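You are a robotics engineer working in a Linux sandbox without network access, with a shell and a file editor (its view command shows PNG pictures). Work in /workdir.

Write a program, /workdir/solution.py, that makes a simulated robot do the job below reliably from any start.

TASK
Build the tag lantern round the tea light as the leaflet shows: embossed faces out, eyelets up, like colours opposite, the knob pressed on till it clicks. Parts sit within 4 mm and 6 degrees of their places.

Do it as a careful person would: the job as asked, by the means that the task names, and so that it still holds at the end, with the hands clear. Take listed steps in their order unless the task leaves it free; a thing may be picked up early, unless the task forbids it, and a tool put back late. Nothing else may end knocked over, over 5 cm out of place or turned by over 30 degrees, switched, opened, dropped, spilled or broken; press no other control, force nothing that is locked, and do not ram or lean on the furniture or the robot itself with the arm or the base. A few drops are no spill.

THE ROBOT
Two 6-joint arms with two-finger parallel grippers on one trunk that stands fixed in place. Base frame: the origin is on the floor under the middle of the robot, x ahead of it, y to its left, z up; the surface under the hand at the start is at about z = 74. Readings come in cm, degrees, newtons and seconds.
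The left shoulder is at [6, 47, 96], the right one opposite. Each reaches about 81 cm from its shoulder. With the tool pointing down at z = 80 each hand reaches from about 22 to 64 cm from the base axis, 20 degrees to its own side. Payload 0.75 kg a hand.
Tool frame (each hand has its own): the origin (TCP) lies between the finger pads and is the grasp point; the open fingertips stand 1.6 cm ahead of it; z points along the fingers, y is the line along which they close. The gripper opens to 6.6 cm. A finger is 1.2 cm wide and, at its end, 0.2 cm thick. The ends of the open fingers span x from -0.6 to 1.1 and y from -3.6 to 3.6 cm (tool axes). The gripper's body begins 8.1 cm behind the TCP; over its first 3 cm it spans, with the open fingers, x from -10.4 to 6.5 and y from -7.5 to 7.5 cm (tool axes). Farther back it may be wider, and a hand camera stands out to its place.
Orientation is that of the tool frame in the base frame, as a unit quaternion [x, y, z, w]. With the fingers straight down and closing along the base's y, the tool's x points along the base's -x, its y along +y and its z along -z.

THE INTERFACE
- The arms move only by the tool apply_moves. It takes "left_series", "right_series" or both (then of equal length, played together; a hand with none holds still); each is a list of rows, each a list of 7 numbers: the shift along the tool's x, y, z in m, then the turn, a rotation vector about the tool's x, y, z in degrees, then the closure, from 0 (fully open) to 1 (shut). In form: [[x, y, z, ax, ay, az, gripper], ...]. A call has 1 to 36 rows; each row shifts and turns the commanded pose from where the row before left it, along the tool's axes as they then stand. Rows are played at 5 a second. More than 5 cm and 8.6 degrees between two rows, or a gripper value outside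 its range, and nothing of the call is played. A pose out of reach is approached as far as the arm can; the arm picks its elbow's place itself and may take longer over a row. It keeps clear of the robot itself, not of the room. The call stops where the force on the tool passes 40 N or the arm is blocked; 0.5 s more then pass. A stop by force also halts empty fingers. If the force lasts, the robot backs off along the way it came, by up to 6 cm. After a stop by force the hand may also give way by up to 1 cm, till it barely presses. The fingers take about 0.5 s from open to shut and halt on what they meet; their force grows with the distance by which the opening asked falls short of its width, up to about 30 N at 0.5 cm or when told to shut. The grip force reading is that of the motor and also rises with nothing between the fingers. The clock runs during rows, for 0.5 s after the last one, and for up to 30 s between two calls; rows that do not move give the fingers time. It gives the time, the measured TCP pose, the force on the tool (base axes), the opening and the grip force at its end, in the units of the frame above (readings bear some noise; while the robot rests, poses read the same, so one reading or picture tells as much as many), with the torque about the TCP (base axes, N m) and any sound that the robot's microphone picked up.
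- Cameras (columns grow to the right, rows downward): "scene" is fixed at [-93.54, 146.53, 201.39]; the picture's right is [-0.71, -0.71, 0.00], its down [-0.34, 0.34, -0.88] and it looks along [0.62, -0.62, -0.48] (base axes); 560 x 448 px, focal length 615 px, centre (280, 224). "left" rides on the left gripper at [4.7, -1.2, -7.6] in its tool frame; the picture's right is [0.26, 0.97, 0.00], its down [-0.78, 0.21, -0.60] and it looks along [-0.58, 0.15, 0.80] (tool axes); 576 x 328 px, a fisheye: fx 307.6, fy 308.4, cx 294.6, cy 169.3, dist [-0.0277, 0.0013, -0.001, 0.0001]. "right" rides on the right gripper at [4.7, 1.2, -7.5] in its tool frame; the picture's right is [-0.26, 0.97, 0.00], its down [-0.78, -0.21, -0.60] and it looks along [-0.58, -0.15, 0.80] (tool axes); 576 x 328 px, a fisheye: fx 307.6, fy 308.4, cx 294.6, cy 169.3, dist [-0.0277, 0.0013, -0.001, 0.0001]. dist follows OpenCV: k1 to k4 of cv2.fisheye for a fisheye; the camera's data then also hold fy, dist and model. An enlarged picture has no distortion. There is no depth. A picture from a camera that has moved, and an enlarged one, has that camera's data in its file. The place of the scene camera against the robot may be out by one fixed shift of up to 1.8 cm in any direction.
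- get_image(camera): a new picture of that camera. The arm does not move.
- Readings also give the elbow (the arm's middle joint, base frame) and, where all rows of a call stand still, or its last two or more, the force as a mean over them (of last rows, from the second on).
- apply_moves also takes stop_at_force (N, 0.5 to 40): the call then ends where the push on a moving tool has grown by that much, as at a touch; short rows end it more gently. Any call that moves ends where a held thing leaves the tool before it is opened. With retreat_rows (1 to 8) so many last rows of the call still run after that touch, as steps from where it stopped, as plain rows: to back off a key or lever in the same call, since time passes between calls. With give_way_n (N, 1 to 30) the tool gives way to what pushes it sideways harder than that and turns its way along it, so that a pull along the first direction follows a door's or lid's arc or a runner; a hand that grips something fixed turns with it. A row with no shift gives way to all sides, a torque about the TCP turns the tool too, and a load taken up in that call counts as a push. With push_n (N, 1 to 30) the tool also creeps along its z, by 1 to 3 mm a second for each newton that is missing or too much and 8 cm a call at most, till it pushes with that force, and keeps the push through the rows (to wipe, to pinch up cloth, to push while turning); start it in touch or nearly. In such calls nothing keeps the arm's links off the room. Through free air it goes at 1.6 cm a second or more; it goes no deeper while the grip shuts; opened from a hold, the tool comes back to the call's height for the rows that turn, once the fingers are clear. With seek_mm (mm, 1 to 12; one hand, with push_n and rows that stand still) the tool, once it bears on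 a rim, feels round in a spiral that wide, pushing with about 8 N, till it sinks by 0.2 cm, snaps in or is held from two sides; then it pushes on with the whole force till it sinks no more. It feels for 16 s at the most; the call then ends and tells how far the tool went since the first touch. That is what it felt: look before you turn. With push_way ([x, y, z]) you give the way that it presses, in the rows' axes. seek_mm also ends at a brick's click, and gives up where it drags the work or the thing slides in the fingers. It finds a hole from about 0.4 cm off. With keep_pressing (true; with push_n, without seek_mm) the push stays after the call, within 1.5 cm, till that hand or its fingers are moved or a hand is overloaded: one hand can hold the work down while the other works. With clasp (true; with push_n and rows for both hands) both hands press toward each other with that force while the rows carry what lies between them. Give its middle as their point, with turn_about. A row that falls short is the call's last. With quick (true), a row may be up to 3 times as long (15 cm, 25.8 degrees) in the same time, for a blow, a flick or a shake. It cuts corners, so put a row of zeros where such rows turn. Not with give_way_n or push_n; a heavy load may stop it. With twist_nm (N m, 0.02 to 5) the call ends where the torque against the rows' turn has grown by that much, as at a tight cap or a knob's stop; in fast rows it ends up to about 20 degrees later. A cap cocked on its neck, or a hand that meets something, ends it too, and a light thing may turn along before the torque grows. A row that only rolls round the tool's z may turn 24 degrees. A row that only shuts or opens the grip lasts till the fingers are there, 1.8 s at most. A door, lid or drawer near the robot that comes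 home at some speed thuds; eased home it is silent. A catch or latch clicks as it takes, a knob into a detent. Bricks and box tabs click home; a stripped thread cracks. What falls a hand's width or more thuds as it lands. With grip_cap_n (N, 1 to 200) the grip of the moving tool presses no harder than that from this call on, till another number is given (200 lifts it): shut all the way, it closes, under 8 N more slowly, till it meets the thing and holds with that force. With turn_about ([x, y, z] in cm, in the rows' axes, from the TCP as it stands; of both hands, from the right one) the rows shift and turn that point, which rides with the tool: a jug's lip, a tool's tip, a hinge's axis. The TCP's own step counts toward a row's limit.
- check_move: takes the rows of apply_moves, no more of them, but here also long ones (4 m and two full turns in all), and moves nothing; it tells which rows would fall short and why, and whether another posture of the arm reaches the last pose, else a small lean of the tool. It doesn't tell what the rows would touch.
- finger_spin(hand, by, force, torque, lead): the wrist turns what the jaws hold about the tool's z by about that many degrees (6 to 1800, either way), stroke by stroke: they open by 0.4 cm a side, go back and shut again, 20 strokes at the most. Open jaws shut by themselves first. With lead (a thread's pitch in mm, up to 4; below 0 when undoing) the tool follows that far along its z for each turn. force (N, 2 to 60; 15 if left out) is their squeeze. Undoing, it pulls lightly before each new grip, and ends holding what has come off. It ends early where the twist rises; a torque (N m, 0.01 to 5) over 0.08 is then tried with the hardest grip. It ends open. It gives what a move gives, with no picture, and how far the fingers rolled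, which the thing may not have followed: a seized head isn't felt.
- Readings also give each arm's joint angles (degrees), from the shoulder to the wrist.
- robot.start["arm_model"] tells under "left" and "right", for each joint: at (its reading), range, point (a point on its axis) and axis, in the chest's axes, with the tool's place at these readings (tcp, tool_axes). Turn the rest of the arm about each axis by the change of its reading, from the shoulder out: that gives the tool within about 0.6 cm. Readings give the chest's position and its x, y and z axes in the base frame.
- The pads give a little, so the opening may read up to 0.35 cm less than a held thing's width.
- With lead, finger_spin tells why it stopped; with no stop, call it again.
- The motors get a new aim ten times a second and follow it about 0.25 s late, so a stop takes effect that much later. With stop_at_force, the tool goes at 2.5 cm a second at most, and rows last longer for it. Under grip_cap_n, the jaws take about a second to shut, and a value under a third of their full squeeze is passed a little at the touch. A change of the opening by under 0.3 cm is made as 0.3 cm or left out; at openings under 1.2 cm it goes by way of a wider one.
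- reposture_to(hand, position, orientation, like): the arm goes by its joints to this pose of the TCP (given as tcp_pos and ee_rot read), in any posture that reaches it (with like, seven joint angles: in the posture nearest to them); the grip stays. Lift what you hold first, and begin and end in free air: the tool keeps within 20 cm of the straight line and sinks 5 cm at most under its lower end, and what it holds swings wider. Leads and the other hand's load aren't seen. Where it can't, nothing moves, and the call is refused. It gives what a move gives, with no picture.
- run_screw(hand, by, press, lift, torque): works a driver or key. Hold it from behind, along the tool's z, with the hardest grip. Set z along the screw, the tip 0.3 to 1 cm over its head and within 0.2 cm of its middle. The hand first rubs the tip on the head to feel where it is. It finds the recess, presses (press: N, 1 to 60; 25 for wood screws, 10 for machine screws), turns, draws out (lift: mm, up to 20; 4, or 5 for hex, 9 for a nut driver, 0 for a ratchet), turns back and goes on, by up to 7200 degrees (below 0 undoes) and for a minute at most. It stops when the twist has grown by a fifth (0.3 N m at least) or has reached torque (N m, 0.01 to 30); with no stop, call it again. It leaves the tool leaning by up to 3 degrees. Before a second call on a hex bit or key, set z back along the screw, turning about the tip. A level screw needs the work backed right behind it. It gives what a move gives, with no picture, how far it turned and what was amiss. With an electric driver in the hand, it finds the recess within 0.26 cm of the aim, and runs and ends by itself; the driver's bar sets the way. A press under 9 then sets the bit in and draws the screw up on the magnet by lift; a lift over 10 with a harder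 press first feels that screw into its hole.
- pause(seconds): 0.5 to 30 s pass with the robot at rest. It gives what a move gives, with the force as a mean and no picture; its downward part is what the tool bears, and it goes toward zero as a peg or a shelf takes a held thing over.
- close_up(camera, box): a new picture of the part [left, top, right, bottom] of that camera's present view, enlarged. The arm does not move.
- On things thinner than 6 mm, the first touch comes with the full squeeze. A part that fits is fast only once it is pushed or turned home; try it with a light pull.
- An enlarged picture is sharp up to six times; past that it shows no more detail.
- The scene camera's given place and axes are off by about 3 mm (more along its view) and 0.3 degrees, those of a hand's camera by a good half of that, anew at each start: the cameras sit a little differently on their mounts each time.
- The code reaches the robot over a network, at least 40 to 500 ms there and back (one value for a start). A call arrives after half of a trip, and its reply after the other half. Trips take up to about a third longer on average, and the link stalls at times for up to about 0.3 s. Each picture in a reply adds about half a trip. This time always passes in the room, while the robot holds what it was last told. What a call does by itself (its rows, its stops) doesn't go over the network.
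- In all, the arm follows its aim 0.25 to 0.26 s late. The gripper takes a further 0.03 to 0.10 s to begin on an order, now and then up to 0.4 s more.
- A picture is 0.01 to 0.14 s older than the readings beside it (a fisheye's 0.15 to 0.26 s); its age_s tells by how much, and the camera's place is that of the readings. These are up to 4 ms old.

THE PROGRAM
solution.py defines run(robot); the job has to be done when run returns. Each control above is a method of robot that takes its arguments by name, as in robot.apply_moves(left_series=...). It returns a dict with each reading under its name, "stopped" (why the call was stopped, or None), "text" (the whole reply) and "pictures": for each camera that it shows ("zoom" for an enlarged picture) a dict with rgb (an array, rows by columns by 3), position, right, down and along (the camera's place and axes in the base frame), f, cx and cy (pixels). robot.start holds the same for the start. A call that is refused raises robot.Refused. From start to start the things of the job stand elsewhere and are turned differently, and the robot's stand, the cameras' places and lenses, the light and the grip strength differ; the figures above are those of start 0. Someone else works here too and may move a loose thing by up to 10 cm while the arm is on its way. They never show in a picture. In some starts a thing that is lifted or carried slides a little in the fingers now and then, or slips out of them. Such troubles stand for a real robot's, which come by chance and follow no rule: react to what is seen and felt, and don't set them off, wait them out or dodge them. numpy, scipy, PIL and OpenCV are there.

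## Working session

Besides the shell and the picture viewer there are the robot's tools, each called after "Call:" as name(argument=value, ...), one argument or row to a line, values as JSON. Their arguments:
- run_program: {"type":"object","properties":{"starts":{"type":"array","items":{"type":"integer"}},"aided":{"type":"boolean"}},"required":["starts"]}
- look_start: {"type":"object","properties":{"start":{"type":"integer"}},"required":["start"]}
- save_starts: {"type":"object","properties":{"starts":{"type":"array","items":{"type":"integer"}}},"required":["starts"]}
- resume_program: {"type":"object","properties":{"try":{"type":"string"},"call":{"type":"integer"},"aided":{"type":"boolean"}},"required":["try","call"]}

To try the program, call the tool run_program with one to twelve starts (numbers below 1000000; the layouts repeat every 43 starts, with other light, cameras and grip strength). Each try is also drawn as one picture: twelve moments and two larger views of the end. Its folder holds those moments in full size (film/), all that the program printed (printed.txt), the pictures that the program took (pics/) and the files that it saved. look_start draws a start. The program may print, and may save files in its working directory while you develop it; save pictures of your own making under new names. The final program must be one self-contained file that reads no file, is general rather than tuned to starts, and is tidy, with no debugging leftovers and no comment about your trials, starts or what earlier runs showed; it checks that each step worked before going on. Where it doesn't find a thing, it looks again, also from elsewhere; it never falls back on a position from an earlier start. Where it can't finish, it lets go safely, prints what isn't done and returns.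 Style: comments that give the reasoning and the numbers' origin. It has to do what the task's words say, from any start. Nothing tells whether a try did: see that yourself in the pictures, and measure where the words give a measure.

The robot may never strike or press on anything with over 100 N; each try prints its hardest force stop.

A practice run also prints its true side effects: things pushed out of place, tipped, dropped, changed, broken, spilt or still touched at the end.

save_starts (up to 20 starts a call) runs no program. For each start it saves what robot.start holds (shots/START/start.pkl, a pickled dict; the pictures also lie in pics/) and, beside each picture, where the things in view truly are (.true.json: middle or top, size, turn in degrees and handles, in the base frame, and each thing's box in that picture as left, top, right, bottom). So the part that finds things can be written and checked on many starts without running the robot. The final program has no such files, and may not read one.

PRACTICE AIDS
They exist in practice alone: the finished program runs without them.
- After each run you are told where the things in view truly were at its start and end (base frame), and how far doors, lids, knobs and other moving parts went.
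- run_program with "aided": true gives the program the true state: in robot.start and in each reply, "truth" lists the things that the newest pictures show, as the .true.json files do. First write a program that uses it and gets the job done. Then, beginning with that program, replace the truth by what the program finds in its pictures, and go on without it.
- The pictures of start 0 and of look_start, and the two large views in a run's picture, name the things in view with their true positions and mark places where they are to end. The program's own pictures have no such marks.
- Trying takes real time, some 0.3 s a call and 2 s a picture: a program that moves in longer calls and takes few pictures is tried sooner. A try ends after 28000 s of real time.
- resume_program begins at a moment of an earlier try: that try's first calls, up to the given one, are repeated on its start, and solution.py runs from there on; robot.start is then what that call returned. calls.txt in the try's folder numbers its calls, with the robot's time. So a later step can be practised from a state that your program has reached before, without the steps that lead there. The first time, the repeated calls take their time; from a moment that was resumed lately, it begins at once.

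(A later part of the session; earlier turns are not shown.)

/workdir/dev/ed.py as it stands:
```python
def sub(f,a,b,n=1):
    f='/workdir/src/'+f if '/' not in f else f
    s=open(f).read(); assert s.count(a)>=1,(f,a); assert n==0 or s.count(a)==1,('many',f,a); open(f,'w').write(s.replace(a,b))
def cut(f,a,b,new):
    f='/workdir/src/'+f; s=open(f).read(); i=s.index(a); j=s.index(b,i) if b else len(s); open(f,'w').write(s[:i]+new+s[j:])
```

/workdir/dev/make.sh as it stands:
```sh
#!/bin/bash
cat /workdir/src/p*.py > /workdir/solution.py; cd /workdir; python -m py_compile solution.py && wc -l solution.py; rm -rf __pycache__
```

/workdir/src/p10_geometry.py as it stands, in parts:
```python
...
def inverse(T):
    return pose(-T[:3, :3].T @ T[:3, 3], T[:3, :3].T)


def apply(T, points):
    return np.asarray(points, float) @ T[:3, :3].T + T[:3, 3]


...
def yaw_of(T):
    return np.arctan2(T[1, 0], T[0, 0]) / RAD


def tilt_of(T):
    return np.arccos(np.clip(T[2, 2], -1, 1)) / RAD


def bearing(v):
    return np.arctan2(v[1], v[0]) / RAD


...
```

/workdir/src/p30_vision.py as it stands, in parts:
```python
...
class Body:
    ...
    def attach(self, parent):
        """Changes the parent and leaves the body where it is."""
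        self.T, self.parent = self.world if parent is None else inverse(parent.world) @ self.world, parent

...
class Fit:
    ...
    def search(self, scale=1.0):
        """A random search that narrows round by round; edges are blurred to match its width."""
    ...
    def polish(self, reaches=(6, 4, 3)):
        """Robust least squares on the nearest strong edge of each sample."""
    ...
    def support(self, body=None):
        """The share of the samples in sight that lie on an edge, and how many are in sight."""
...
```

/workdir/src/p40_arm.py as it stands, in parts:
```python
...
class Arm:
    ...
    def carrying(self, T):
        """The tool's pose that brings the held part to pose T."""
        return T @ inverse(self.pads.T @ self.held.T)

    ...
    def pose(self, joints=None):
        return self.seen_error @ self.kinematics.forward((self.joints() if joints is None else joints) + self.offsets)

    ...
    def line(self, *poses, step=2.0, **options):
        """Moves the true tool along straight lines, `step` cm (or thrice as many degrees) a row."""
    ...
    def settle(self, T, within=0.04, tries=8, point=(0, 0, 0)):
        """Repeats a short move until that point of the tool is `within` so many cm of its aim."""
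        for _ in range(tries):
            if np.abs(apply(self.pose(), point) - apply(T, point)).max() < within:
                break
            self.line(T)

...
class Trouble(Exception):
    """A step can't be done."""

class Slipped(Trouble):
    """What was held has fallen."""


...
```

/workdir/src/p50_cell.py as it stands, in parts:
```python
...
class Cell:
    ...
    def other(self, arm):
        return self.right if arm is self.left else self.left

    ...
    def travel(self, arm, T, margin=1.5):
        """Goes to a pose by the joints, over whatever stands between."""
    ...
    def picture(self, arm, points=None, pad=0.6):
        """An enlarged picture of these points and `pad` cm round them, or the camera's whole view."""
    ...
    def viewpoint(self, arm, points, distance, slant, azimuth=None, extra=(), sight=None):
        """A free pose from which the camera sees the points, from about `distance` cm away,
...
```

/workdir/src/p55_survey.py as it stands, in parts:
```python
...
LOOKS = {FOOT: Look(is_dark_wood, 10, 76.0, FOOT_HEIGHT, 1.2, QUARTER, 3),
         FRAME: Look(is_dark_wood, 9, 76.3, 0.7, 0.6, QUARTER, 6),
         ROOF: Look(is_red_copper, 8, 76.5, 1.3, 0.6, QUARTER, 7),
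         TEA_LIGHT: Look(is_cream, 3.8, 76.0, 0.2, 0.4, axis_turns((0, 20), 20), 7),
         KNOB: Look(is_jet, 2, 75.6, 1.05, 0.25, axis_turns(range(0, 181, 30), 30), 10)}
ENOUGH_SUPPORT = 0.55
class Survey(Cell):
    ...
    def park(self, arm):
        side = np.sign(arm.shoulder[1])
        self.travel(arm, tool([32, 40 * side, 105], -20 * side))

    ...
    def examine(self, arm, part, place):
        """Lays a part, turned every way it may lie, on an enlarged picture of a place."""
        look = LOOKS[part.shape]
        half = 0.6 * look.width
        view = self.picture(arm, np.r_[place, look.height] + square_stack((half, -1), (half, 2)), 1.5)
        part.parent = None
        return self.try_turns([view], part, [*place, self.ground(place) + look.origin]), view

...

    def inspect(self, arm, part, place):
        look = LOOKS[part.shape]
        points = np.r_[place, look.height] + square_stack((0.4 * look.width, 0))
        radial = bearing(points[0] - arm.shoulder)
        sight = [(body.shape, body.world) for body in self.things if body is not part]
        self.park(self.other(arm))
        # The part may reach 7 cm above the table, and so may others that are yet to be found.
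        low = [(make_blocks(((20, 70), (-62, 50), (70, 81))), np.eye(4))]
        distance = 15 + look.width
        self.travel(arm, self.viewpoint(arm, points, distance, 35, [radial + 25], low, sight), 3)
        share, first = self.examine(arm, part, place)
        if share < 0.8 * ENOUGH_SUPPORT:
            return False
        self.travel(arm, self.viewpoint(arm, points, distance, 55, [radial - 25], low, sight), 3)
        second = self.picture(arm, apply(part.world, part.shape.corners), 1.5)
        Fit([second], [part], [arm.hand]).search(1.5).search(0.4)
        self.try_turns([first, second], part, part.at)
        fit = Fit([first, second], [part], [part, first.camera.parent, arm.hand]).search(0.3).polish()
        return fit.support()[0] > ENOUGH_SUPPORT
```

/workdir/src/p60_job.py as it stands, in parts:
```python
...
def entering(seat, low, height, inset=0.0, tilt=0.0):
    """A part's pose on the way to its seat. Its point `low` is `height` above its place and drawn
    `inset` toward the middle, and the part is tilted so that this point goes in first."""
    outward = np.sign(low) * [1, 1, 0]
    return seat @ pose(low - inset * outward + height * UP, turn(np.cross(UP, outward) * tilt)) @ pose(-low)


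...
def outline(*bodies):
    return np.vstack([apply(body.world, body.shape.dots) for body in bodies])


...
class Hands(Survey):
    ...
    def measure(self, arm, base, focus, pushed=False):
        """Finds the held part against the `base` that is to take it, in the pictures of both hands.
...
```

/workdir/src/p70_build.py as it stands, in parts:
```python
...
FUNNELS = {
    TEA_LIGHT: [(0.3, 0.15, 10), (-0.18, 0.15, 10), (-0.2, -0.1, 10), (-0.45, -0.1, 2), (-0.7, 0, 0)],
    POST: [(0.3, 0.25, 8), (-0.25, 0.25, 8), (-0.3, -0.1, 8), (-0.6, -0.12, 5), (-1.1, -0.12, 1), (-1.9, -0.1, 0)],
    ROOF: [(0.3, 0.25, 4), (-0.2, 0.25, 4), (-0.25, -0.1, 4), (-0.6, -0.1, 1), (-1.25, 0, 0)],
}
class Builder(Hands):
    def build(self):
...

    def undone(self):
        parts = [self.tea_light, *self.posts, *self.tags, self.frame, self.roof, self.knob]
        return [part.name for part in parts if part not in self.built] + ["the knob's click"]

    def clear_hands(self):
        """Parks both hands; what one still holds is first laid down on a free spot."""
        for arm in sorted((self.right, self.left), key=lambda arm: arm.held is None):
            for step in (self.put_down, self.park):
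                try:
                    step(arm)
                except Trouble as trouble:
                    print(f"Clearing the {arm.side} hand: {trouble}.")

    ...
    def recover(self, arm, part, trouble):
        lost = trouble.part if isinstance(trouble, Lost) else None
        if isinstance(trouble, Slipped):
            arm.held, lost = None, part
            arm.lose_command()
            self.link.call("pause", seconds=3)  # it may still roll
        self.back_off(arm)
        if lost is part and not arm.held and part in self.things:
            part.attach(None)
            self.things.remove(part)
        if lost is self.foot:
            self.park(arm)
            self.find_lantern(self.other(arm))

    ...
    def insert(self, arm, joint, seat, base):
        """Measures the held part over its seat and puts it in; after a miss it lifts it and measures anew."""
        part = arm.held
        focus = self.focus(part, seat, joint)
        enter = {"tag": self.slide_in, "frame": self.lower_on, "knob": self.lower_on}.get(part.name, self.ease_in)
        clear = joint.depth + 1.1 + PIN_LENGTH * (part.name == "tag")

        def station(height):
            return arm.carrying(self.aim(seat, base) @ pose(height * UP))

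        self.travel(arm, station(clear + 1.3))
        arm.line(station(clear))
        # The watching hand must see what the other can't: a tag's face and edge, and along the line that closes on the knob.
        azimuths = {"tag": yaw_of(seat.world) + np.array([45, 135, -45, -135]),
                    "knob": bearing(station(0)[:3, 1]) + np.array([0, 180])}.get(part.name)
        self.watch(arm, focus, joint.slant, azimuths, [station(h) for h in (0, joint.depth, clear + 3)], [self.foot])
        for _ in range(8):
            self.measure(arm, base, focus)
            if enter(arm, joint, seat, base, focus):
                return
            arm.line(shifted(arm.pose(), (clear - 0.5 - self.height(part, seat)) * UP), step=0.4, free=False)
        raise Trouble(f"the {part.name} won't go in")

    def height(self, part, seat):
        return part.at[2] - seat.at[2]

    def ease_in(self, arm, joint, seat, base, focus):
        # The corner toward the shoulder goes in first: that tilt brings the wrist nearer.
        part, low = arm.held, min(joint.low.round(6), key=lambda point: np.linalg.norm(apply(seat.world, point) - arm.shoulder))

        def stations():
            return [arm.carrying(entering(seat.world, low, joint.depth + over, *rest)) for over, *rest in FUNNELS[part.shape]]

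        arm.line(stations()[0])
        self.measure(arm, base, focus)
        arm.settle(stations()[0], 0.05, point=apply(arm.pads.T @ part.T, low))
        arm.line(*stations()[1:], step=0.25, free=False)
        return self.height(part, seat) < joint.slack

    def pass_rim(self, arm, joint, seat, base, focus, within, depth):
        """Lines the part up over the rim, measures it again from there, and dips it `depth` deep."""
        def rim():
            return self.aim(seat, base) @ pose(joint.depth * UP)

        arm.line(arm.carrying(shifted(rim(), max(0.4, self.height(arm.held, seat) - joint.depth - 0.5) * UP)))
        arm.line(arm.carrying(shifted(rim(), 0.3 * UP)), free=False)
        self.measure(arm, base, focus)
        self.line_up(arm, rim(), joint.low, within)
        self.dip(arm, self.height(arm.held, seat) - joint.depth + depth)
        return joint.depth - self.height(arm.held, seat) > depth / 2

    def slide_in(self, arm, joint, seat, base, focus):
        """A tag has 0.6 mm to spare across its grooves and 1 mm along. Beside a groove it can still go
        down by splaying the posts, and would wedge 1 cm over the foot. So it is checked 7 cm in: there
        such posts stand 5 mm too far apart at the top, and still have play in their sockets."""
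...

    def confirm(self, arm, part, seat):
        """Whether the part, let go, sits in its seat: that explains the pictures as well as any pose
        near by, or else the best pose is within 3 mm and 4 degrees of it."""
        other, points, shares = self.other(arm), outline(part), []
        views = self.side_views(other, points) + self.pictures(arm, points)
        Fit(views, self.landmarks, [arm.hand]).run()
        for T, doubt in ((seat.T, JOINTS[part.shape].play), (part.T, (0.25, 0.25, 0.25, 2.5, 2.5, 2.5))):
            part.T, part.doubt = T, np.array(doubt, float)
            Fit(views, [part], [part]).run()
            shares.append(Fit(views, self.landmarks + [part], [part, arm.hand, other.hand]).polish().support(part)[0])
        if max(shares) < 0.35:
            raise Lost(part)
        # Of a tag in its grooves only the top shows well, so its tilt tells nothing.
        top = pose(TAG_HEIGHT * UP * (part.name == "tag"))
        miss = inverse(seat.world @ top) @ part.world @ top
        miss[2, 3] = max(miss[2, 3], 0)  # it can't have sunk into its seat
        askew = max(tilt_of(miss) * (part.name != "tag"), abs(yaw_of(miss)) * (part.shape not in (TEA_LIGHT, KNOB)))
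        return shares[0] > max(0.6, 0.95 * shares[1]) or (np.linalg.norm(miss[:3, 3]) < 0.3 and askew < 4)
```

```bash
cd /workdir && cp -r src src_033 && cd dev && python - <<'E'
from ed import *
# (a) second dip
sub('p70_build.py','''        self.dip(arm, self.height(arm.held, seat) - joint.depth + depth)
        return joint.depth - self.height(arm.held, seat) > depth / 2
''','''        self.dip(arm, self.height(arm.held, seat) - joint.depth + depth)
        short = self.height(arm.held, seat) - joint.depth + depth
        if depth / 2 < short < depth - 0.12:  # past the rim, so what held it back was the shoulder's friction
            self.dip(arm, 2 * short)
        return joint.depth - self.height(arm.held, seat) > depth / 2
''')
# (b) growing push, (e) slip while going in
sub('p70_build.py','''        for _ in range(8):
            self.measure(arm, base, focus)
            if enter(arm, joint, seat, base, focus):
                return
''','''        for self.misses in range(8):
            self.measure(arm, base, focus)
            try:
                if enter(arm, joint, seat, base, focus):
                    return
            except Slipped:
                return  # it may have dropped right in; the pictures will tell
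''')
sub('p70_build.py','''        def stations():
            return [arm.carrying(entering(seat.world, low, joint.depth + over, *rest)) for over, *rest in FUNNELS[part.shape]]
''','''        def stations():
            # Friction may swallow the push to the wall, so that grows by 0.7 mm with each miss.
            return [arm.carrying(entering(seat.world, low, joint.depth + over, inset - 0.07 * min(self.misses, 3) * (inset < 0), tilt))
                    for over, inset, tilt in FUNNELS[part.shape]]
''')
E
grep -n "self.misses" ../src/*.py
```

```text
../src/p70_build.py:292:        for self.misses in range(8):
../src/p70_build.py:311:            return [arm.carrying(entering(seat.world, low, joint.depth + over, inset - 0.07 * min(self.misses, 3) * (inset < 0), tilt))
```

```bash
cd /workdir/dev && python - <<'E'
from ed import *
sub('p70_build.py','''        enter = {"tag": self.slide_in, "frame": self.lower_on, "knob": self.lower_on}.get(part.name, self.ease_in)
''','')
sub('p70_build.py','''        for self.misses in range(8):
            self.measure(arm, base, focus)
            try:
                if enter(arm, joint, seat, base, focus):
                    return
            except Slipped:
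                return  # it may have dropped right in; the pictures will tell
''','''        for misses in range(8):
            self.measure(arm, base, focus)
            try:
                if self.enter(arm, joint, seat, base, focus, misses):
                    return
            except Slipped:
                return  # it may have dropped right in; the pictures will tell
''')
cut('p70_build.py','    def ease_in(','    def pass_rim(','''    def enter(self, arm, joint, seat, base, focus, misses):
        """One try at the last centimetres; tells whether the part went down into its seat."""
        if arm.held.shape in FUNNELS:
            return self.ease_in(arm, joint, seat, base, focus, misses)
        return (self.slide_in if arm.held.name == "tag" else self.lower_on)(arm, joint, seat, base, focus)

    def ease_in(self, arm, joint, seat, base, focus, misses):
        """The corner toward the shoulder goes in first: that tilt brings the wrist nearer. The joints'
        friction may swallow the push to the wall, so that grows by 0.7 mm with each miss."""
        part, more = arm.held, 0.07 * min(misses, 3)
        low = min(joint.low.round(6), key=lambda point: np.linalg.norm(apply(seat.world, point) - arm.shoulder))

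        def stations():
            return [arm.carrying(entering(seat.world, low, joint.depth + over, inset - more * (inset < 0), tilt))
                    for over, inset, tilt in FUNNELS[part.shape]]

        arm.line(stations()[0])
        self.measure(arm, base, focus)
        arm.settle(stations()[0], 0.05, point=apply(arm.pads.T @ part.T, low))
        arm.line(*stations()[1:], step=0.25, free=False)
        return self.height(part, seat) < joint.slack

''')
# (c) confirm
cut('p70_build.py','    def confirm(','        other, points, shares','''    def confirm(self, arm, part, seat):
        """Whether the part, let go, sits in its seat: that explains the pictures as well as any pose
        near by, or else the best pose is within 3 mm and 4 degrees of it."""
''')
cut('p70_build.py','        # Of a tag in its grooves only',None,'''        # Of a tag in its grooves only the top shows well, and that but to 6 mm. One that has
        # missed a groove is 9 mm aside (half a post and half a tag), or wedged 1 cm too high.
        is_tag = part.name == "tag"
        top = pose(TAG_HEIGHT * UP * is_tag)
        miss = inverse(seat.world @ top) @ part.world @ top
        miss[2, 3] = max(miss[2, 3], 0)  # it can't have sunk into its seat
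        askew = max(tilt_of(miss) * (not is_tag), abs(yaw_of(miss)) * (part.shape not in (TEA_LIGHT, KNOB)))
        return shares[0] > max(0.6, 0.95 * shares[1]) or (np.linalg.norm(miss[:3, 3]) < 0.3 + 0.35 * is_tag and askew < 4)
''')
cut('p70_build.py','    def undone(','    def clear_hands(','''    def undone(self):
        needed = collections.Counter({"tea light": 1, "post": 4, "tag": 4, "frame": 1, "roof": 1, "knob": 1})
        missing = needed - collections.Counter(part.name for part in self.built)
        return [f"{name} ({count} to go)" for name, count in missing.items()] + ["the knob's click"]

''')
E
grep -h "confirm False" ../runs/03[123]_start*/log.txt | cut -c1-200
```

```text
 479  503s confirm False [ 0.37 -0.01  0.02] [-0.4 -1.7  0.2] [ 0.88 88.  ] tag at [38.48 -5.55 81.62] yaw 10 tilt 1.7 | err [-0.12  0.35  0.02] yaw 0 true tilt 90
 539  571s confirm False [ 0.49 -0.15  0.03] [-0.6 -2.3 -0.3] [ 0.99 90.  ] tag at [38.57 -5.7  81.63] yaw 9 tilt 2.3 | err [-0.03  0.2   0.03] yaw -1 true tilt 90
 597  632s confirm False [0.63 0.02 0.  ] [-0.1 -2.7 -0.2] [ 0.99 92.  ] tag at [38.67 -5.67 81.6 ] yaw 9 tilt 2.7 | err [ 0.07  0.13 -0.  ] yaw -1 true tilt 90
 650  694s confirm False [0.3  0.02 0.02] [-0.2 -1.6  0.5] [ 0.86 88.  ] tag at [38.29 -5.41 81.62] yaw 5 tilt 1.6 | err [ 0.19 -0.01  0.02] yaw 1 true tilt 90
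 646  599s confirm False [-0.15  0.04  0.38] [-0.  -0.1  0.3] [  0.66 854.  ] frame at [35.84 -6.98 88.08] yaw 101 tilt 0.1 | err [-0.16 -0.28  0.38] yaw -0 true tilt 0
 507  519s confirm False [ 0.18 -0.26  0.15] [-1.3 -2.   0. ] [  0.72 122.  ] tag at [36.   -9.85 81.74] yaw -79 tilt 2.3 | err [ 0.1  -0.85  0.14] yaw -1 true tilt 90
 636  665s confirm False [ 0.02 -0.3   0.13] [-1.5 -1.  -0.7] [  0.71 120.  ] tag at [36.04 -9.9  81.73] yaw -80 tilt 1.8 | err [ 0.04 -0.9   0.13] yaw -2 true tilt 90
 527  463s confirm False [ 0.81 -0.21  0.1 ] [-1.3 -3.7 -0.1] [ 0.95 88.  ] tag at [38.25 -5.41 81.69] yaw 12 tilt 3.9 | err [ 0.85 -0.11  0.09] yaw -1 true tilt 90
 635  596s confirm False [0.82 0.07 0.01] [-0.1 -4.1  0.5] [ 0.94 92.  ] tag at [38.21 -5.06 81.6 ] yaw 12 tilt 4.1 | err [ 0.51  0.14 -0.  ] yaw -1 true tilt 90
 689  645s confirm False [ 0.65 -0.05  0.04] [-0.5 -3.6  0.2] [ 0.93 92.  ] tag at [38.47 -5.19 81.63] yaw 12 tilt 3.7 | err [0.27 0.01 0.03] yaw -1 true tilt 90
 560  576s confirm False [-0.1  -0.44  0.13] [ 1.  -0.7  0.3] [  0.79 240.  ] tag at [32.1  -5.8  81.73] yaw -169 tilt 1.2 | err [-0.6   0.3   0.13] yaw 1 true tilt 90
 372  443s confirm False [ 0.11 -0.19  0.34] [ 1.7 -1.2  0.4] [  0.64 152.  ] tag at [34.87 -8.86 81.94] yaw -80 tilt 2.0 | err [-0.63  0.04  0.34] yaw 1 true tilt 90
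 439  478s confirm False [ 0.22  0.11 -0.25] [-0.1  0.6  0.1] [ 0.91 68.  ] tag at [39.47 -6.25 81.35] yaw 9 tilt 0.6 | err [-0.13 -0.45 -0.25] yaw -1 true tilt 90
 652  718s confirm False [ 0.6  -0.09 -0.43] [ 1.7 -1.8  1.7] [ 0.87 82.  ] tag at [39.88 -6.34 81.16] yaw 11 tilt 2.5 | err [ 0.18 -0.64 -0.44] yaw 1 true tilt 91
```

```bash
cd /workdir/dev && python - <<'E'
from ed import *
sub('p55_survey.py','''        look = LOOKS[part.shape]
        if part in self.things:
            self.things.remove(part)
        for again in range(3):
''','''        if part.name in ("post", "tag") and self.look_again(arm, part):
            return self.things.append(part)
        if part.shape not in LOOKS:
            raise Hopeless(f"a {part.name} has fallen, and can't be picked up lying flat")
        look, part.parent = LOOKS[part.shape], None
        for again in range(3):
''')
sub('p55_survey.py','''    def inspect(self''','''    def look_again(self, arm, part):
        """Whether a part shows, from two new sides, about where it was thought to stand."""
        points, views = outline(part), []
        sight = [(body.shape, body.world) for body in self.things]
        self.park(self.other(arm))
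        for swing in (40, -40):
            azimuth = bearing(part.at - arm.shoulder) + swing
            self.travel(arm, self.viewpoint(arm, points, 28, 50, [azimuth], [(part.shape, part.world)], sight))
            views.append(self.picture(arm, points, 1.5))
        part.doubt = np.array([0.7, 0.7, 0.7, 3, 3, 4])
        Fit(views, [part], [part]).run()
        fit = Fit(views, [part], [part] + [view.camera.parent for view in views]).search(0.3).polish()
        return fit.support()[0] > 0.8 * ENOUGH_SUPPORT

    def inspect(self''')
sub('p40_arm.py','''class Slipped(Trouble):''','''class Hopeless(Exception):
    """The job can't be finished, however often a step is tried."""


class Slipped(Trouble):''')
sub('p70_build.py','''            part.attach(None)
            self.things.remove(part)
''','''            part.attach(None)
            self.things.remove(part)
''')
E
cat > ../src/p80_run.py <<'E'


def run(robot):
    builder = Builder(robot)
    try:
        builder.build()
        print("The lantern is built.")
    except (Trouble, Hopeless) as trouble:
        print(f"Stopped: {trouble}. Not done: {', '.join(builder.undone())}.")
    builder.clear_hands()
E
python -c "import dev" && rm -f log.txt moves.txt; grep -n "self.find(\|things.remove\|things.append" ../src/*.py
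```

```text
../src/p55_survey.py:86:        self.find(self.left, self.frame, left)
../src/p55_survey.py:87:        self.find(self.left, self.tea_light, left)
../src/p55_survey.py:88:        self.find(self.right, self.roof, right)
../src/p55_survey.py:110:                self.things.append(self.foot)
../src/p55_survey.py:209:            return self.things.append(part)
../src/p55_survey.py:220:                    self.things.append(part)
../src/p70_build.py:218:            self.find(arm, part)
../src/p70_build.py:262:            self.things.remove(part)
```

```bash
cd /workdir/dev && python - <<'E'
from ed import *
sub('p55_survey.py','''            raise Hopeless(f"a {part.name} has fallen, and can't be picked up lying flat")
        look, part.parent = LOOKS[part.shape], None
''','''            raise Trouble(f"the {part.name} no longer stands, and can't be picked up lying flat")
        look = LOOKS[part.shape]
''')
cut('p55_survey.py','    def look_again(','    def inspect(','''    def look_again(self, arm, part):
        """Whether a part shows, from some two sides, about where it was thought to stand."""
        points, believed = outline(part), part.T
        sight = [(body.shape, body.world) for body in self.things]
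        self.park(self.other(arm))
        for swings in ((40, -40), (10, -65), (65, -10)):
            views = []
            for azimuth in bearing(part.at - arm.shoulder) + np.array(swings):
                self.travel(arm, self.viewpoint(arm, points, 28, 50, [azimuth], [(part.shape, part.world)], sight))
                views.append(self.picture(arm, points, 1.5))
            part.doubt = np.array([0.7, 0.7, 0.7, 3, 3, 4])
            Fit(views, [part], [part]).run()
            fit = Fit(views, [part], [part] + [view.camera.parent for view in views]).search(0.3).polish()
            if fit.support()[0] > 0.8 * ENOUGH_SUPPORT:
                return True
            part.T = believed
        return False

''')
sub('p40_arm.py','''class Hopeless(Exception):
    """The job can't be finished, however often a step is tried."""


''','')
sub('p80_run.py','(Trouble, Hopeless)','Trouble')
E
python -c "import dev" && rm -f log.txt moves.txt; ./make.sh; cd ..; python -m pyflakes solution.py 2>&1 | head; awk 'length>130' solution.py | wc -l
```

```text
2183 solution.py
python3.13: No module named pyflakes
1
```

Call:
run_program(
  starts=[26,27,28,29,31,58,63,68],
)

```text
start 26: the program ran to its end; ended at 1244 s after 776 calls; force stops 0; side effects: none; picture: runs/034_start26/film.png
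truly, at the start (base frame, cm): lantern foot middle [57.0, -2.0, 75.1], turned -118.0 degrees; battery tea light middle [43.5, 12.6, 76.6], turned 82.0 degrees; grooved post middle [58.9, 32.6, 81.5], turned -97.0 degrees; grooved post middle [58.1, 26.6, 81.5], turned -97.0 degrees; grooved post middle [57.4, 20.7, 81.5], turned -97.0 degrees; grooved post middle [56.7, 14.7, 81.5], turned -97.0 degrees; pink pierced tag middle [54.0, -21.7, 80.2], turned -87.0 degrees; teal pierced tag middle [54.7, -32.7, 80.2], turned -87.0 degrees; pink pierced tag middle [60.7, -32.3, 80.2], turned -87.0 degrees; teal pierced tag middle [60.0, -21.3, 80.2], turned -87.0 degrees; lantern top frame middle [49.4, 32.1, 76.1], turned -143.0 degrees; copper roof middle [35.5, -21.9, 77.1], turned -132.0 degrees; roof knob middle [50.9, -40.2, 75.9], turned -55.0 degrees; lantern tag board middle [50.3, -27.4, 75.5], turned -87.0 degrees; lantern post board middle [49.3, 24.7, 75.1], turned -97.0 degrees
truly, at the end (base frame, cm): lantern foot middle [37.9, -6.2, 75.1], turned -82.0 degrees; grooved post middle [34.3, -3.5, 81.3], turned -172.0 degrees; grooved post middle [40.6, -2.6, 81.3], turned -172.0 degrees; grooved post middle [35.2, -9.8, 81.3], turned -172.0 degrees; grooved post middle [41.5, -8.8, 81.3], turned -172.0 degrees; pink pierced tag middle [38.3, -9.3, 81.6], turned 8.0 degrees; teal pierced tag middle [34.8, -6.6, 81.6], turned -82.0 degrees; lantern top frame middle [37.9, -6.2, 87.7], turned 98.0 degrees; copper roof middle [37.8, -6.3, 90.0], turned -172.0 degrees; roof knob middle [37.8, -6.3, 92.9], turned 13.0 degrees; lantern tag board middle [50.0, -27.4, 75.5], turned -87.0 degrees; lantern post board middle [49.1, 24.7, 75.1], turned -97.0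 degrees
foot: the foot isn't where it should be; looking again
The lantern is built.

start 27: the program ran to its end; ended at 778 s after 432 calls; force stops 0; side effects: none; picture: runs/034_start27/film.png
truly, at the start (base frame, cm): lantern foot middle [40.5, -0.3, 75.1], turned -148.0 degrees; battery tea light middle [36.8, 15.9, 76.6], turned -101.0 degrees; grooved post middle [53.4, 34.0, 81.5], turned -86.0 degrees; grooved post middle [53.8, 28.1, 81.5], turned -86.0 degrees; grooved post middle [54.3, 22.1, 81.5], turned -86.0 degrees; grooved post middle [54.8, 16.1, 81.5], turned -86.0 degrees; pink pierced tag middle [46.1, -22.7, 80.2], turned -89.0 degrees; teal pierced tag middle [46.2, -33.7, 80.2], turned -89.0 degrees; pink pierced tag middle [52.2, -33.7, 80.2], turned -89.0 degrees; teal pierced tag middle [52.1, -22.7, 80.2], turned -89.0 degrees; lantern top frame middle [42.3, 34.7, 75.8], turned 10.0 degrees; copper roof middle [31.9, -14.0, 77.1], turned -59.0 degrees; roof knob middle [47.9, -43.2, 75.1], turned -122.0 degrees; lantern tag board middle [42.2, -28.3, 75.5], turned -89.0 degrees; lantern post board middle [45.6, 24.4, 75.1], turned -86.0 degrees
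truly, at the end (base frame, cm): lantern foot middle [40.8, -0.3, 75.1], turned -148.0 degrees; battery tea light middle [40.8, -0.4, 77.5], turned -169.0 degrees; grooved post middle [36.4, 0.7, 81.3], turned -148.0 degrees; grooved post middle [41.8, 4.0, 81.3], turned -148.0 degrees; grooved post middle [39.8, -4.6, 81.3], turned -148.0 degrees; grooved post middle [45.1, -1.3, 81.3], turned -148.0 degrees; pink pierced tag middle [45.9, -22.8, 80.2], turned -90.0 degrees; teal pierced tag middle [46.0, -33.8, 80.2], turned -90.0 degrees; pink pierced tag middle [38.1, -1.9, 81.6], turned -58.0 degrees; teal pierced tag middle [51.9, -22.8, 80.2], turned -90.0 degrees; lantern top frame middle [42.0, 34.6, 75.8], turned 10.0 degrees; copper roof middle [31.8, -13.9, 77.1], turned -60.0 degrees; roof knob middle [47.9, -43.2, 75.1], turned -122.0 degrees; lantern tag board middle [41.9, -28.3, 75.5], turned -90.0 degrees; lantern post board middle [45.3, 24.3, 75.1], turned -85.0 degrees
foot: the foot isn't where it should be; looking again
foot: the foot isn't where it should be; looking again
foot: the foot isn't where it should be; looking again
foot: the foot isn't where it should be; looking again
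foot: the foot isn't where it should be; looking again
tag: no grip on the tag is free and within reach; trying again
tag: no grip on the tag is free and within reach; trying again
tag: no grip on the tag is free and within reach; trying again
tag: the right arm can't reach [ 38.  -2. 104.]; trying again
tag: the right arm can't reach [ 38.  -2. 104.]; trying again
tag: the right arm can't reach [ 38.  -2. 103.]; trying again
tag: the right arm can't reach [ 38.  -2. 103.]; trying again
tag: the right arm can't reach [ 38.  -2. 104.]; trying again
tag: the right arm can't reach [ 38.  -2. 104.]; trying again
tag: the right arm can't reach [ 38.  -2. 103.]; trying again
tag: the right arm can't reach [ 38.  -2. 103.]; trying again
tag: the right arm can't reach [ 38.  -2. 103.]; trying again
Stopped: the tag could not be put in its place. Not done: tag (3 to go), frame (1 to go), roof (1 to go), knob (1 to go), the knob's click.

start 28: the program ran to its end; ended at 1141 s after 531 calls; force stops 0; side effects: none; picture: runs/034_start28/film.png
truly, at the start (base frame, cm): lantern foot middle [48.1, 2.7, 75.1], turned 140.0 degrees; battery tea light middle [44.3, 21.6, 76.6], turned -73.0 degrees; grooved post middle [53.5, 35.5, 81.5], turned -90.0 degrees; grooved post middle [53.5, 29.5, 81.5], turned -90.0 degrees; grooved post middle [53.5, 23.5, 81.5], turned -90.0 degrees; grooved post middle [53.5, 17.5, 81.5], turned -90.0 degrees; pink pierced tag middle [46.1, -20.8, 80.2], turned -79.0 degrees; teal pierced tag middle [48.2, -31.6, 80.2], turned -79.0 degrees; pink pierced tag middle [54.1, -30.5, 80.2], turned -79.0 degrees; teal pierced tag middle [52.0, -19.7, 80.2], turned -79.0 degrees; lantern top frame middle [42.6, 32.1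, 76.1], turned 59.0 degrees; copper roof middle [35.7, -14.6, 77.4], turned 137.0 degrees; roof knob middle [49.9, -38.5, 75.9], turned -44.0 degrees; lantern tag board middle [43.2, -26.9, 75.5], turned -79.0 degrees; lantern post board middle [45.0, 26.5, 75.1], turned -90.0 degrees
truly, at the end (base frame, cm): lantern foot middle [35.4, -2.4, 75.1], turned 103.0 degrees; battery tea light middle [35.4, -2.4, 77.5], turned -39.0 degrees; grooved post middle [31.6, -0.1, 81.3], turned 13.0 degrees; grooved post middle [37.7, 1.4, 81.3], turned -167.0 degrees; grooved post middle [33.0, -6.2, 81.3], turned -167.0 degrees; grooved post middle [39.1, -4.8, 81.3], turned -167.0 degrees; pink pierced tag middle [50.4, -50.3, 74.1], turned 13.0 degrees; teal pierced tag middle [47.9, -31.7, 80.2], turned -80.0 degrees; pink pierced tag middle [32.3, -3.2, 81.6], turned -77.0 degrees; teal pierced tag middle [51.9, -19.8, 80.2], turned -80.0 degrees; lantern top frame middle [42.4, 32.1, 76.1], turned 59.0 degrees; copper roof middle [35.6, -14.5, 77.3], turned 137.0 degrees; roof knob middle [49.6, -38.6, 75.9], turned -44.0 degrees; lantern post board middle [44.7, 26.5, 75.1], turned -90.0 degrees; lantern tag board middle [43.0, -27.0, 75.5], turned -80.0 degrees
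tag: the tag isn't where it should be; trying again
tag: the foot isn't where it should be; trying again
tag: the tag isn't where it should be; trying again
tag: the tag isn't where it should be; trying again
tag: the tag isn't where it should be; trying again
tag: the tag isn't where it should be; trying again
tag: the tag isn't where it should be; trying again
tag: the tag isn't where it should be; trying again
tag: the tag isn't where it should be; trying again
tag: the tag isn't where it should be; trying again
tag: the tag isn't where it should be; trying again
tag: the tag isn't where it should be; trying again
Stopped: the tag could not be put in its place. Not done: tag (3 to go), frame (1 to go), roof (1 to go), knob (1 to go), the knob's click.

start 29: the program ran to its end; ended at 925 s after 534 calls; force stops 0; side effects: none; picture: runs/034_start29/film.png
truly, at the start (base frame, cm): lantern foot middle [39.1, -8.3, 75.1], turned -149.0 degrees; battery tea light middle [44.4, 2.9, 76.6], turned 143.0 degrees; grooved post middle [55.0, 25.2, 81.5], turned -85.0 degrees; grooved post middle [55.6, 19.2, 81.5], turned -85.0 degrees; grooved post middle [56.1, 13.2, 81.5], turned -85.0 degrees; grooved post middle [56.6, 7.3, 81.5], turned -85.0 degrees; pink pierced tag middle [47.4, -31.3, 80.2], turned -87.0 degrees; teal pierced tag middle [48.1, -42.2, 80.2], turned -87.0 degrees; pink pierced tag middle [54.1, -41.9, 80.2], turned -87.0 degrees; teal pierced tag middle [53.4, -30.9, 80.2], turned -87.0 degrees; lantern top frame middle [41.1, 26.8, 75.8], turned 16.0 degrees; copper roof middle [32.4, -26.5, 77.5], turned -178.0 degrees; roof knob middle [38.4, -52.9, 75.1], turned 154.0 degrees; lantern tag board middle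 [43.8, -37.0, 75.5], turned -87.0 degrees; inking leaflet middle [68.1, 81.0, 85.3], turned -90.0 degrees
truly, at the end (base frame, cm): lantern foot middle [36.3, -6.8, 75.1], turned -166.0 degrees; battery tea light middle [36.4, -6.8, 77.5], turned 116.0 degrees; grooved post middle [32.5, -4.5, 81.3], turned -166.0 degrees; grooved post middle [38.6, -2.9, 81.3], turned -166.0 degrees; grooved post middle [34.0, -10.6, 81.3], turned -166.0 degrees; grooved post middle [40.2, -9.1, 81.3], turned -166.0 degrees; pink pierced tag middle [48.4, -17.2, 74.1], turned -76.0 degrees; teal pierced tag middle [47.6, -42.3, 80.2], turned -87.0 degrees; pink pierced tag middle [35.5, -3.7, 81.6], turned -165.0 degrees; teal pierced tag middle [53.0, -31.1, 80.2], turned -87.0 degrees; lantern top frame middle [40.7, 26.7, 75.8], turned 15.0 degrees; copper roof middle [32.0, -26.4, 77.5], turned -179.0 degrees; roof knob middle [38.4, -52.9, 75.1], turned 154.0 degrees; lantern tag board middle [43.3, -37.0, 75.5], turned -87.0 degrees; lantern post board middle [46.9, 15.4, 75.1], turned -85.0 degrees
tag: the foot isn't where it should be; trying again
tag: the tag isn't where it should be; trying again
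tag: the tag isn't where it should be; trying again
tag: the tag isn't where it should be; trying again
tag: the tag isn't where it should be; trying again
tag: the tag isn't where it should be; trying again
tag: the tag isn't where it should be; trying again
tag: the tag isn't where it should be; trying again
tag: the tag isn't where it should be; trying again
tag: the tag isn't where it should be; trying again
tag: the tag isn't where it should be; trying again
tag: the tag isn't where it should be; trying again
Stopped: the tag could not be put in its place. Not done: tag (3 to go), frame (1 to go), roof (1 to go), knob (1 to go), the knob's click.

start 31: the program ran to its end; ended at 1024 s after 665 calls; force stops 0; side effects: none; picture: runs/034_start31/film.png
truly, at the start (base frame, cm): lantern foot middle [42.6, -4.4, 75.1], turned -9.0 degrees; battery tea light middle [33.3, 14.9, 76.3], turned 133.0 degrees; grooved post middle [56.3, 32.2, 81.5], turned -107.0 degrees; grooved post middle [54.6, 26.5, 81.5], turned -107.0 degrees; grooved post middle [52.8, 20.8, 81.5], turned -107.0 degrees; grooved post middle [51.0, 15.0, 81.5], turned -107.0 degrees; pink pierced tag middle [49.0, -23.0, 80.2], turned -90.0 degrees; teal pierced tag middle [49.0, -34.0, 80.2], turned -90.0 degrees; pink pierced tag middle [55.0, -34.0, 80.2], turned -90.0 degrees; teal pierced tag middle [55.0, -23.0, 80.2], turned -90.0 degrees; lantern top frame middle [43.0, 38.2, 76.0], turned 151.0 degrees; copper roof middle [31.2, -20.7, 77.3], turned 32.0 degrees; roof knob middle [50.3, -40.1, 75.9], turned 178.0 degrees; lantern tag board middle [45.0, -28.5, 75.5], turned -90.0 degrees; lantern post board middle [45.6, 26.1, 75.1], turned -107.0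 degrees
truly, at the end (base frame, cm): lantern foot middle [36.2, -5.7, 75.1], turned 11.0 degrees; battery tea light middle [36.1, -5.8, 77.5], turned 111.0 degrees; grooved post middle [32.6, -3.2, 81.3], turned -169.0 degrees; grooved post middle [38.8, -2.0, 81.3], turned -169.0 degrees; grooved post middle [33.7, -9.4, 81.3], turned -170.0 degrees; grooved post middle [39.9, -8.2, 81.3], turned -169.0 degrees; pink pierced tag middle [39.4, -5.1, 81.6], turned 101.0 degrees; teal pierced tag middle [36.9, -8.8, 81.6], turned 10.0 degrees; pink pierced tag middle [33.2, -6.2, 81.6], turned -79.0 degrees; teal pierced tag middle [35.7, -2.5, 81.6], turned -169.0 degrees; lantern top frame middle [36.3, -5.7, 87.7], turned 11.0 degrees; copper roof middle [36.4, -5.6, 90.0], turned 11.0 degrees; roof knob middle [36.4, -5.6, 92.9], turned -112.0 degrees; lantern tag board middle [44.8, -28.5, 75.5], turned -90.0 degrees; lantern post board middle [45.2, 25.9, 75.1], turned -108.0 degrees
tea light: it slipped out of the fingers; trying again
The lantern is built.

start 58: the program ran to its end; ended at 1062 s after 735 calls; force stops 0; side effects: none; picture: runs/034_start58/film.png
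truly, at the start (base frame, cm): lantern foot middle [42.8, -1.9, 75.1], turned 110.0 degrees; battery tea light middle [47.6, 21.7, 76.6], turned 59.0 degrees; grooved post middle [55.3, 34.9, 81.5], turned -90.0 degrees; grooved post middle [55.3, 28.9, 81.5], turned -90.0 degrees; grooved post middle [55.3, 22.9, 81.5], turned -90.0 degrees; grooved post middle [55.3, 16.9, 81.5], turned -90.0 degrees; pink pierced tag middle [49.2, -22.9, 80.2], turned -90.0 degrees; teal pierced tag middle [49.2, -33.9, 80.2], turned -90.0 degrees; pink pierced tag middle [55.2, -33.9, 80.2], turned -90.0 degrees; teal pierced tag middle [55.2, -22.9, 80.2], turned -90.0 degrees; lantern top frame middle [46.9, 34.0, 76.0], turned 142.0 degrees; copper roof middle [30.8, -25.9, 77.1], turned -52.0 degrees; roof knob middle [46.2, -35.0, 75.9], turned -63.0 degrees; lantern tag board middle [45.2, -28.4, 75.5], turned -90.0 degrees; lantern post board middle [46.8, 25.9, 75.1], turned -90.0 degrees
truly, at the end (base frame, cm): lantern foot middle [34.9, -6.0, 75.1], turned 100.0 degrees; grooved post middle [31.3, -3.4, 81.3], turned -170.0 degrees; grooved post middle [37.5, -2.3, 81.3], turned -170.0 degrees; grooved post middle [32.4, -9.7, 81.3], turned -171.0 degrees; grooved post middle [38.6, -8.6, 81.3], turned -171.0 degrees; pink pierced tag middle [35.5, -9.1, 81.6], turned 10.0 degrees; teal pierced tag middle [38.1, -5.4, 81.6], turned 100.0 degrees; pink pierced tag middle [34.4, -2.9, 81.6], turned -170.0 degrees; teal pierced tag middle [31.8, -6.5, 81.6], turned -80.0 degrees; lantern top frame middle [35.0, -6.0, 87.7], turned 100.0 degrees; copper roof middle [34.9, -6.0, 90.0], turned -80.0 degrees; roof knob middle [34.9, -6.0, 92.9], turned -22.0 degrees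; lantern tag board middle [44.8, -28.5, 75.5], turned -90.0 degrees; lantern post board middle [46.4, 25.9, 75.1], turned -90.0 degrees
The lantern is built.

start 63: the program ran to its end; ended at 1025 s after 676 calls; force stops 0; side effects: none; picture: runs/034_start63/film.png
truly, at the start (base frame, cm): lantern foot middle [45.1, -3.3, 75.1], turned -25.0 degrees; battery tea light middle [53.5, 10.3, 76.6], turned 106.0 degrees; grooved post middle [62.7, 28.5, 81.5], turned -102.0 degrees; grooved post middle [61.5, 22.6, 81.5], turned -102.0 degrees; grooved post middle [60.2, 16.8, 81.5], turned -102.0 degrees; grooved post middle [58.9, 10.9, 81.5], turned -102.0 degrees; pink pierced tag middle [54.0, -28.0, 80.2], turned -90.0 degrees; teal pierced tag middle [54.0, -39.0, 80.2], turned -90.0 degrees; pink pierced tag middle [60.0, -39.0, 80.2], turned -90.0 degrees; teal pierced tag middle [60.0, -28.0, 80.2], turned -90.0 degrees; lantern top frame middle [50.2, 22.3, 75.9], turned -125.0 degrees; copper roof middle [35.4, -45.3, 77.1], turned 97.0 degrees; roof knob middle [45.1, -37.4, 75.9], turned 5.0 degrees; lantern tag board middle [50.0, -33.5, 75.5], turned -90.0 degrees
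truly, at the end (base frame, cm): lantern foot middle [37.0, -6.1, 75.1], turned 10.0 degrees; grooved post middle [33.4, -3.5, 81.3], turned -169.0 degrees; grooved post middle [39.6, -2.4, 81.3], turned -170.0 degrees; grooved post middle [34.5, -9.7, 81.3], turned -169.0 degrees; grooved post middle [40.7, -8.6, 81.3], turned -170.0 degrees; teal pierced tag middle [37.6, -9.2, 81.6], turned 11.0 degrees; pink pierced tag middle [33.9, -6.7, 81.6], turned -79.0 degrees; teal pierced tag middle [36.5, -3.0, 81.6], turned -169.0 degrees; lantern top frame middle [37.0, -6.1, 87.7], turned 100.0 degrees; copper roof middle [37.0, -6.1, 90.0], turned -78.0 degrees; roof knob middle [37.0, -6.1, 92.9], turned 47.0 degrees; lantern tag board middle [49.9, -33.5, 75.5], turned -90.0 degrees; lantern post board middle [52.4, 21.6, 75.1], turned -103.0 degrees
The lantern is built.

start 68: the program ran to its end; ended at 1306 s after 788 calls; force stops 0; side effects: none; picture: runs/034_start68/film.png
truly, at the start (base frame, cm): lantern foot middle [53.6, -2.4, 75.1], turned -80.0 degrees; battery tea light middle [33.5, 21.0, 76.4], turned 92.0 degrees; grooved post middle [58.0, 33.3, 81.5], turned -98.0 degrees; grooved post middle [57.1, 27.3, 81.5], turned -98.0 degrees; grooved post middle [56.2, 21.4, 81.5], turned -98.0 degrees; grooved post middle [55.4, 15.4, 81.5], turned -98.0 degrees; pink pierced tag middle [49.0, -23.0, 80.2], turned -90.0 degrees; teal pierced tag middle [49.0, -34.0, 80.2], turned -90.0 degrees; pink pierced tag middle [55.0, -34.0, 80.2], turned -90.0 degrees; teal pierced tag middle [55.0, -23.0, 80.2], turned -90.0 degrees; lantern top frame middle [42.4, 29.9, 76.0], turned -2.0 degrees; copper roof middle [33.2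, -25.4, 77.5], turned -170.0 degrees; lantern tag board middle [45.0, -28.5, 75.5], turned -90.0 degrees; lantern post board middle [48.3, 25.6, 75.1], turned -98.0 degrees
truly, at the end (base frame, cm): lantern foot middle [34.1, -9.0, 75.1], turned -78.0 degrees; battery tea light middle [34.2, -9.1, 77.5], turned 125.0 degrees; grooved post middle [30.4, -6.6, 81.3], turned -168.0 degrees; grooved post middle [36.6, -5.2, 81.3], turned -168.0 degrees; grooved post middle [31.7, -12.8, 81.3], turned -168.0 degrees; grooved post middle [37.9, -11.5, 81.3], turned -168.0 degrees; pink pierced tag middle [34.8, -12.1, 81.6], turned 12.0 degrees; pink pierced tag middle [33.5, -5.9, 81.6], turned -168.0 degrees; teal pierced tag middle [31.0, -9.7, 81.6], turned -78.0 degrees; lantern top frame middle [34.2, -9.0, 87.7], turned 12.0 degrees; copper roof middle [34.2, -9.1, 90.0], turned -168.0 degrees; roof knob middle [34.2, -9.1, 92.9], turned -15.0 degrees; lantern tag board middle [45.0, -28.5, 75.5], turned -90.0 degrees; lantern post board middle [47.6, 25.5, 75.1], turned -99.0 degrees
The lantern is built.
```

View /workdir/runs/034_start29/film.png

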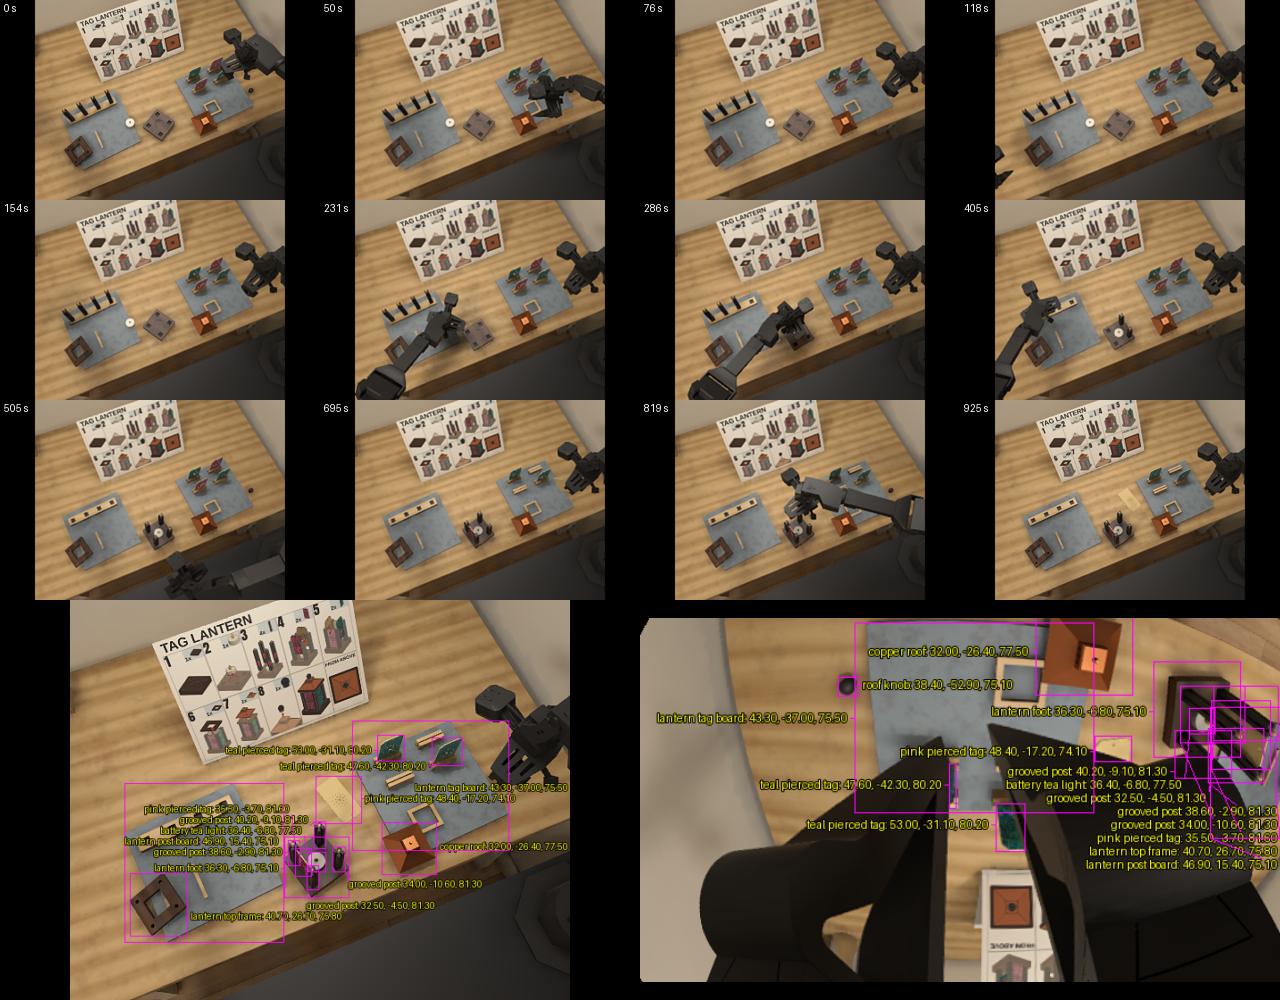

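```bash
cd /workdir && ls runs/034_start29 && ls runs/034_start29/pics | wc -l && sed -n '325,420p' runs/034_start29/calls.txt | cut -c1-110
```

```text
calls.txt
film
film.png
pics
printed.txt
solution.py
422
325 547.5 s apply_moves
326 548.6 s apply_moves
327 549.6 s apply_moves
328 550.6 s apply_moves
329 552.3 s apply_moves
330 553.9 s apply_moves
331 555.9 s apply_moves
332 558.6 s apply_moves
333 558.7 s close_up
334 558.9 s close_up
335 559.4 s close_up
336 559.5 s close_up
337 563.4 s apply_moves
338 570.3 s apply_moves
339 570.4 s close_up
340 570.6 s close_up
341 571.1 s close_up
342 571.3 s close_up
343 572.9 s apply_moves
344 573.9 s apply_moves
345 574.0 s close_up
346 574.2 s close_up
347 574.7 s close_up
348 574.9 s close_up
349 576.5 s apply_moves
350 577.5 s apply_moves
351 578.5 s apply_moves
352 579.6 s apply_moves
353 580.6 s apply_moves
354 581.6 s apply_moves
355 582.7 s apply_moves
356 583.7 s apply_moves
357 584.7 s apply_moves
358 585.8 s apply_moves
359 586.8 s apply_moves
360 587.8 s apply_moves
361 588.9 s apply_moves
362 589.9 s apply_moves
363 590.9 s apply_moves
364 592.0 s apply_moves
365 593.0 s apply_moves
366 594.0 s apply_moves
367 595.1 s apply_moves
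368 596.1 s apply_moves
369 597.7 s apply_moves
370 600.0 s apply_moves
371 602.8 s apply_moves
372 602.9 s close_up
373 603.1 s close_up
374 603.6 s close_up
375 603.8 s close_up
376 607.5 s apply_moves
377 608.7 s apply_moves
378 610.7 s apply_moves
379 610.8 s close_up
380 611.0 s close_up
381 611.5 s close_up
382 611.7 s close_up
383 619.3 s apply_moves
384 620.6 s apply_moves
385 625.5 s apply_moves
386 625.6 s close_up
387 627.3 s apply_moves
388 627.4 s close_up
389 628.8 s apply_moves
390 630.0 s apply_moves
391 631.6 s apply_moves
392 632.7 s apply_moves
393 637.5 s apply_moves
394 638.5 s apply_moves
395 645.7 s apply_moves
396 645.9 s close_up
397 646.0 s close_up
398 646.5 s close_up
399 646.7 s close_up
400 648.2 s apply_moves
401 649.2 s apply_moves
402 649.3 s close_up
403 649.5 s close_up
404 649.9 s close_up
405 650.1 s close_up
406 651.6 s apply_moves
407 652.7 s apply_moves
408 653.7 s apply_moves
409 654.7 s apply_moves
410 655.8 s apply_moves
411 656.8 s apply_moves
412 657.8 s apply_moves
413 658.9 s apply_moves
414 659.9 s apply_moves
415 660.9 s apply_moves
416 662.0 s apply_moves
417 663.0 s apply_moves
418 664.1 s apply_moves
419 665.2 s apply_moves
420 666.8 s apply_moves
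```

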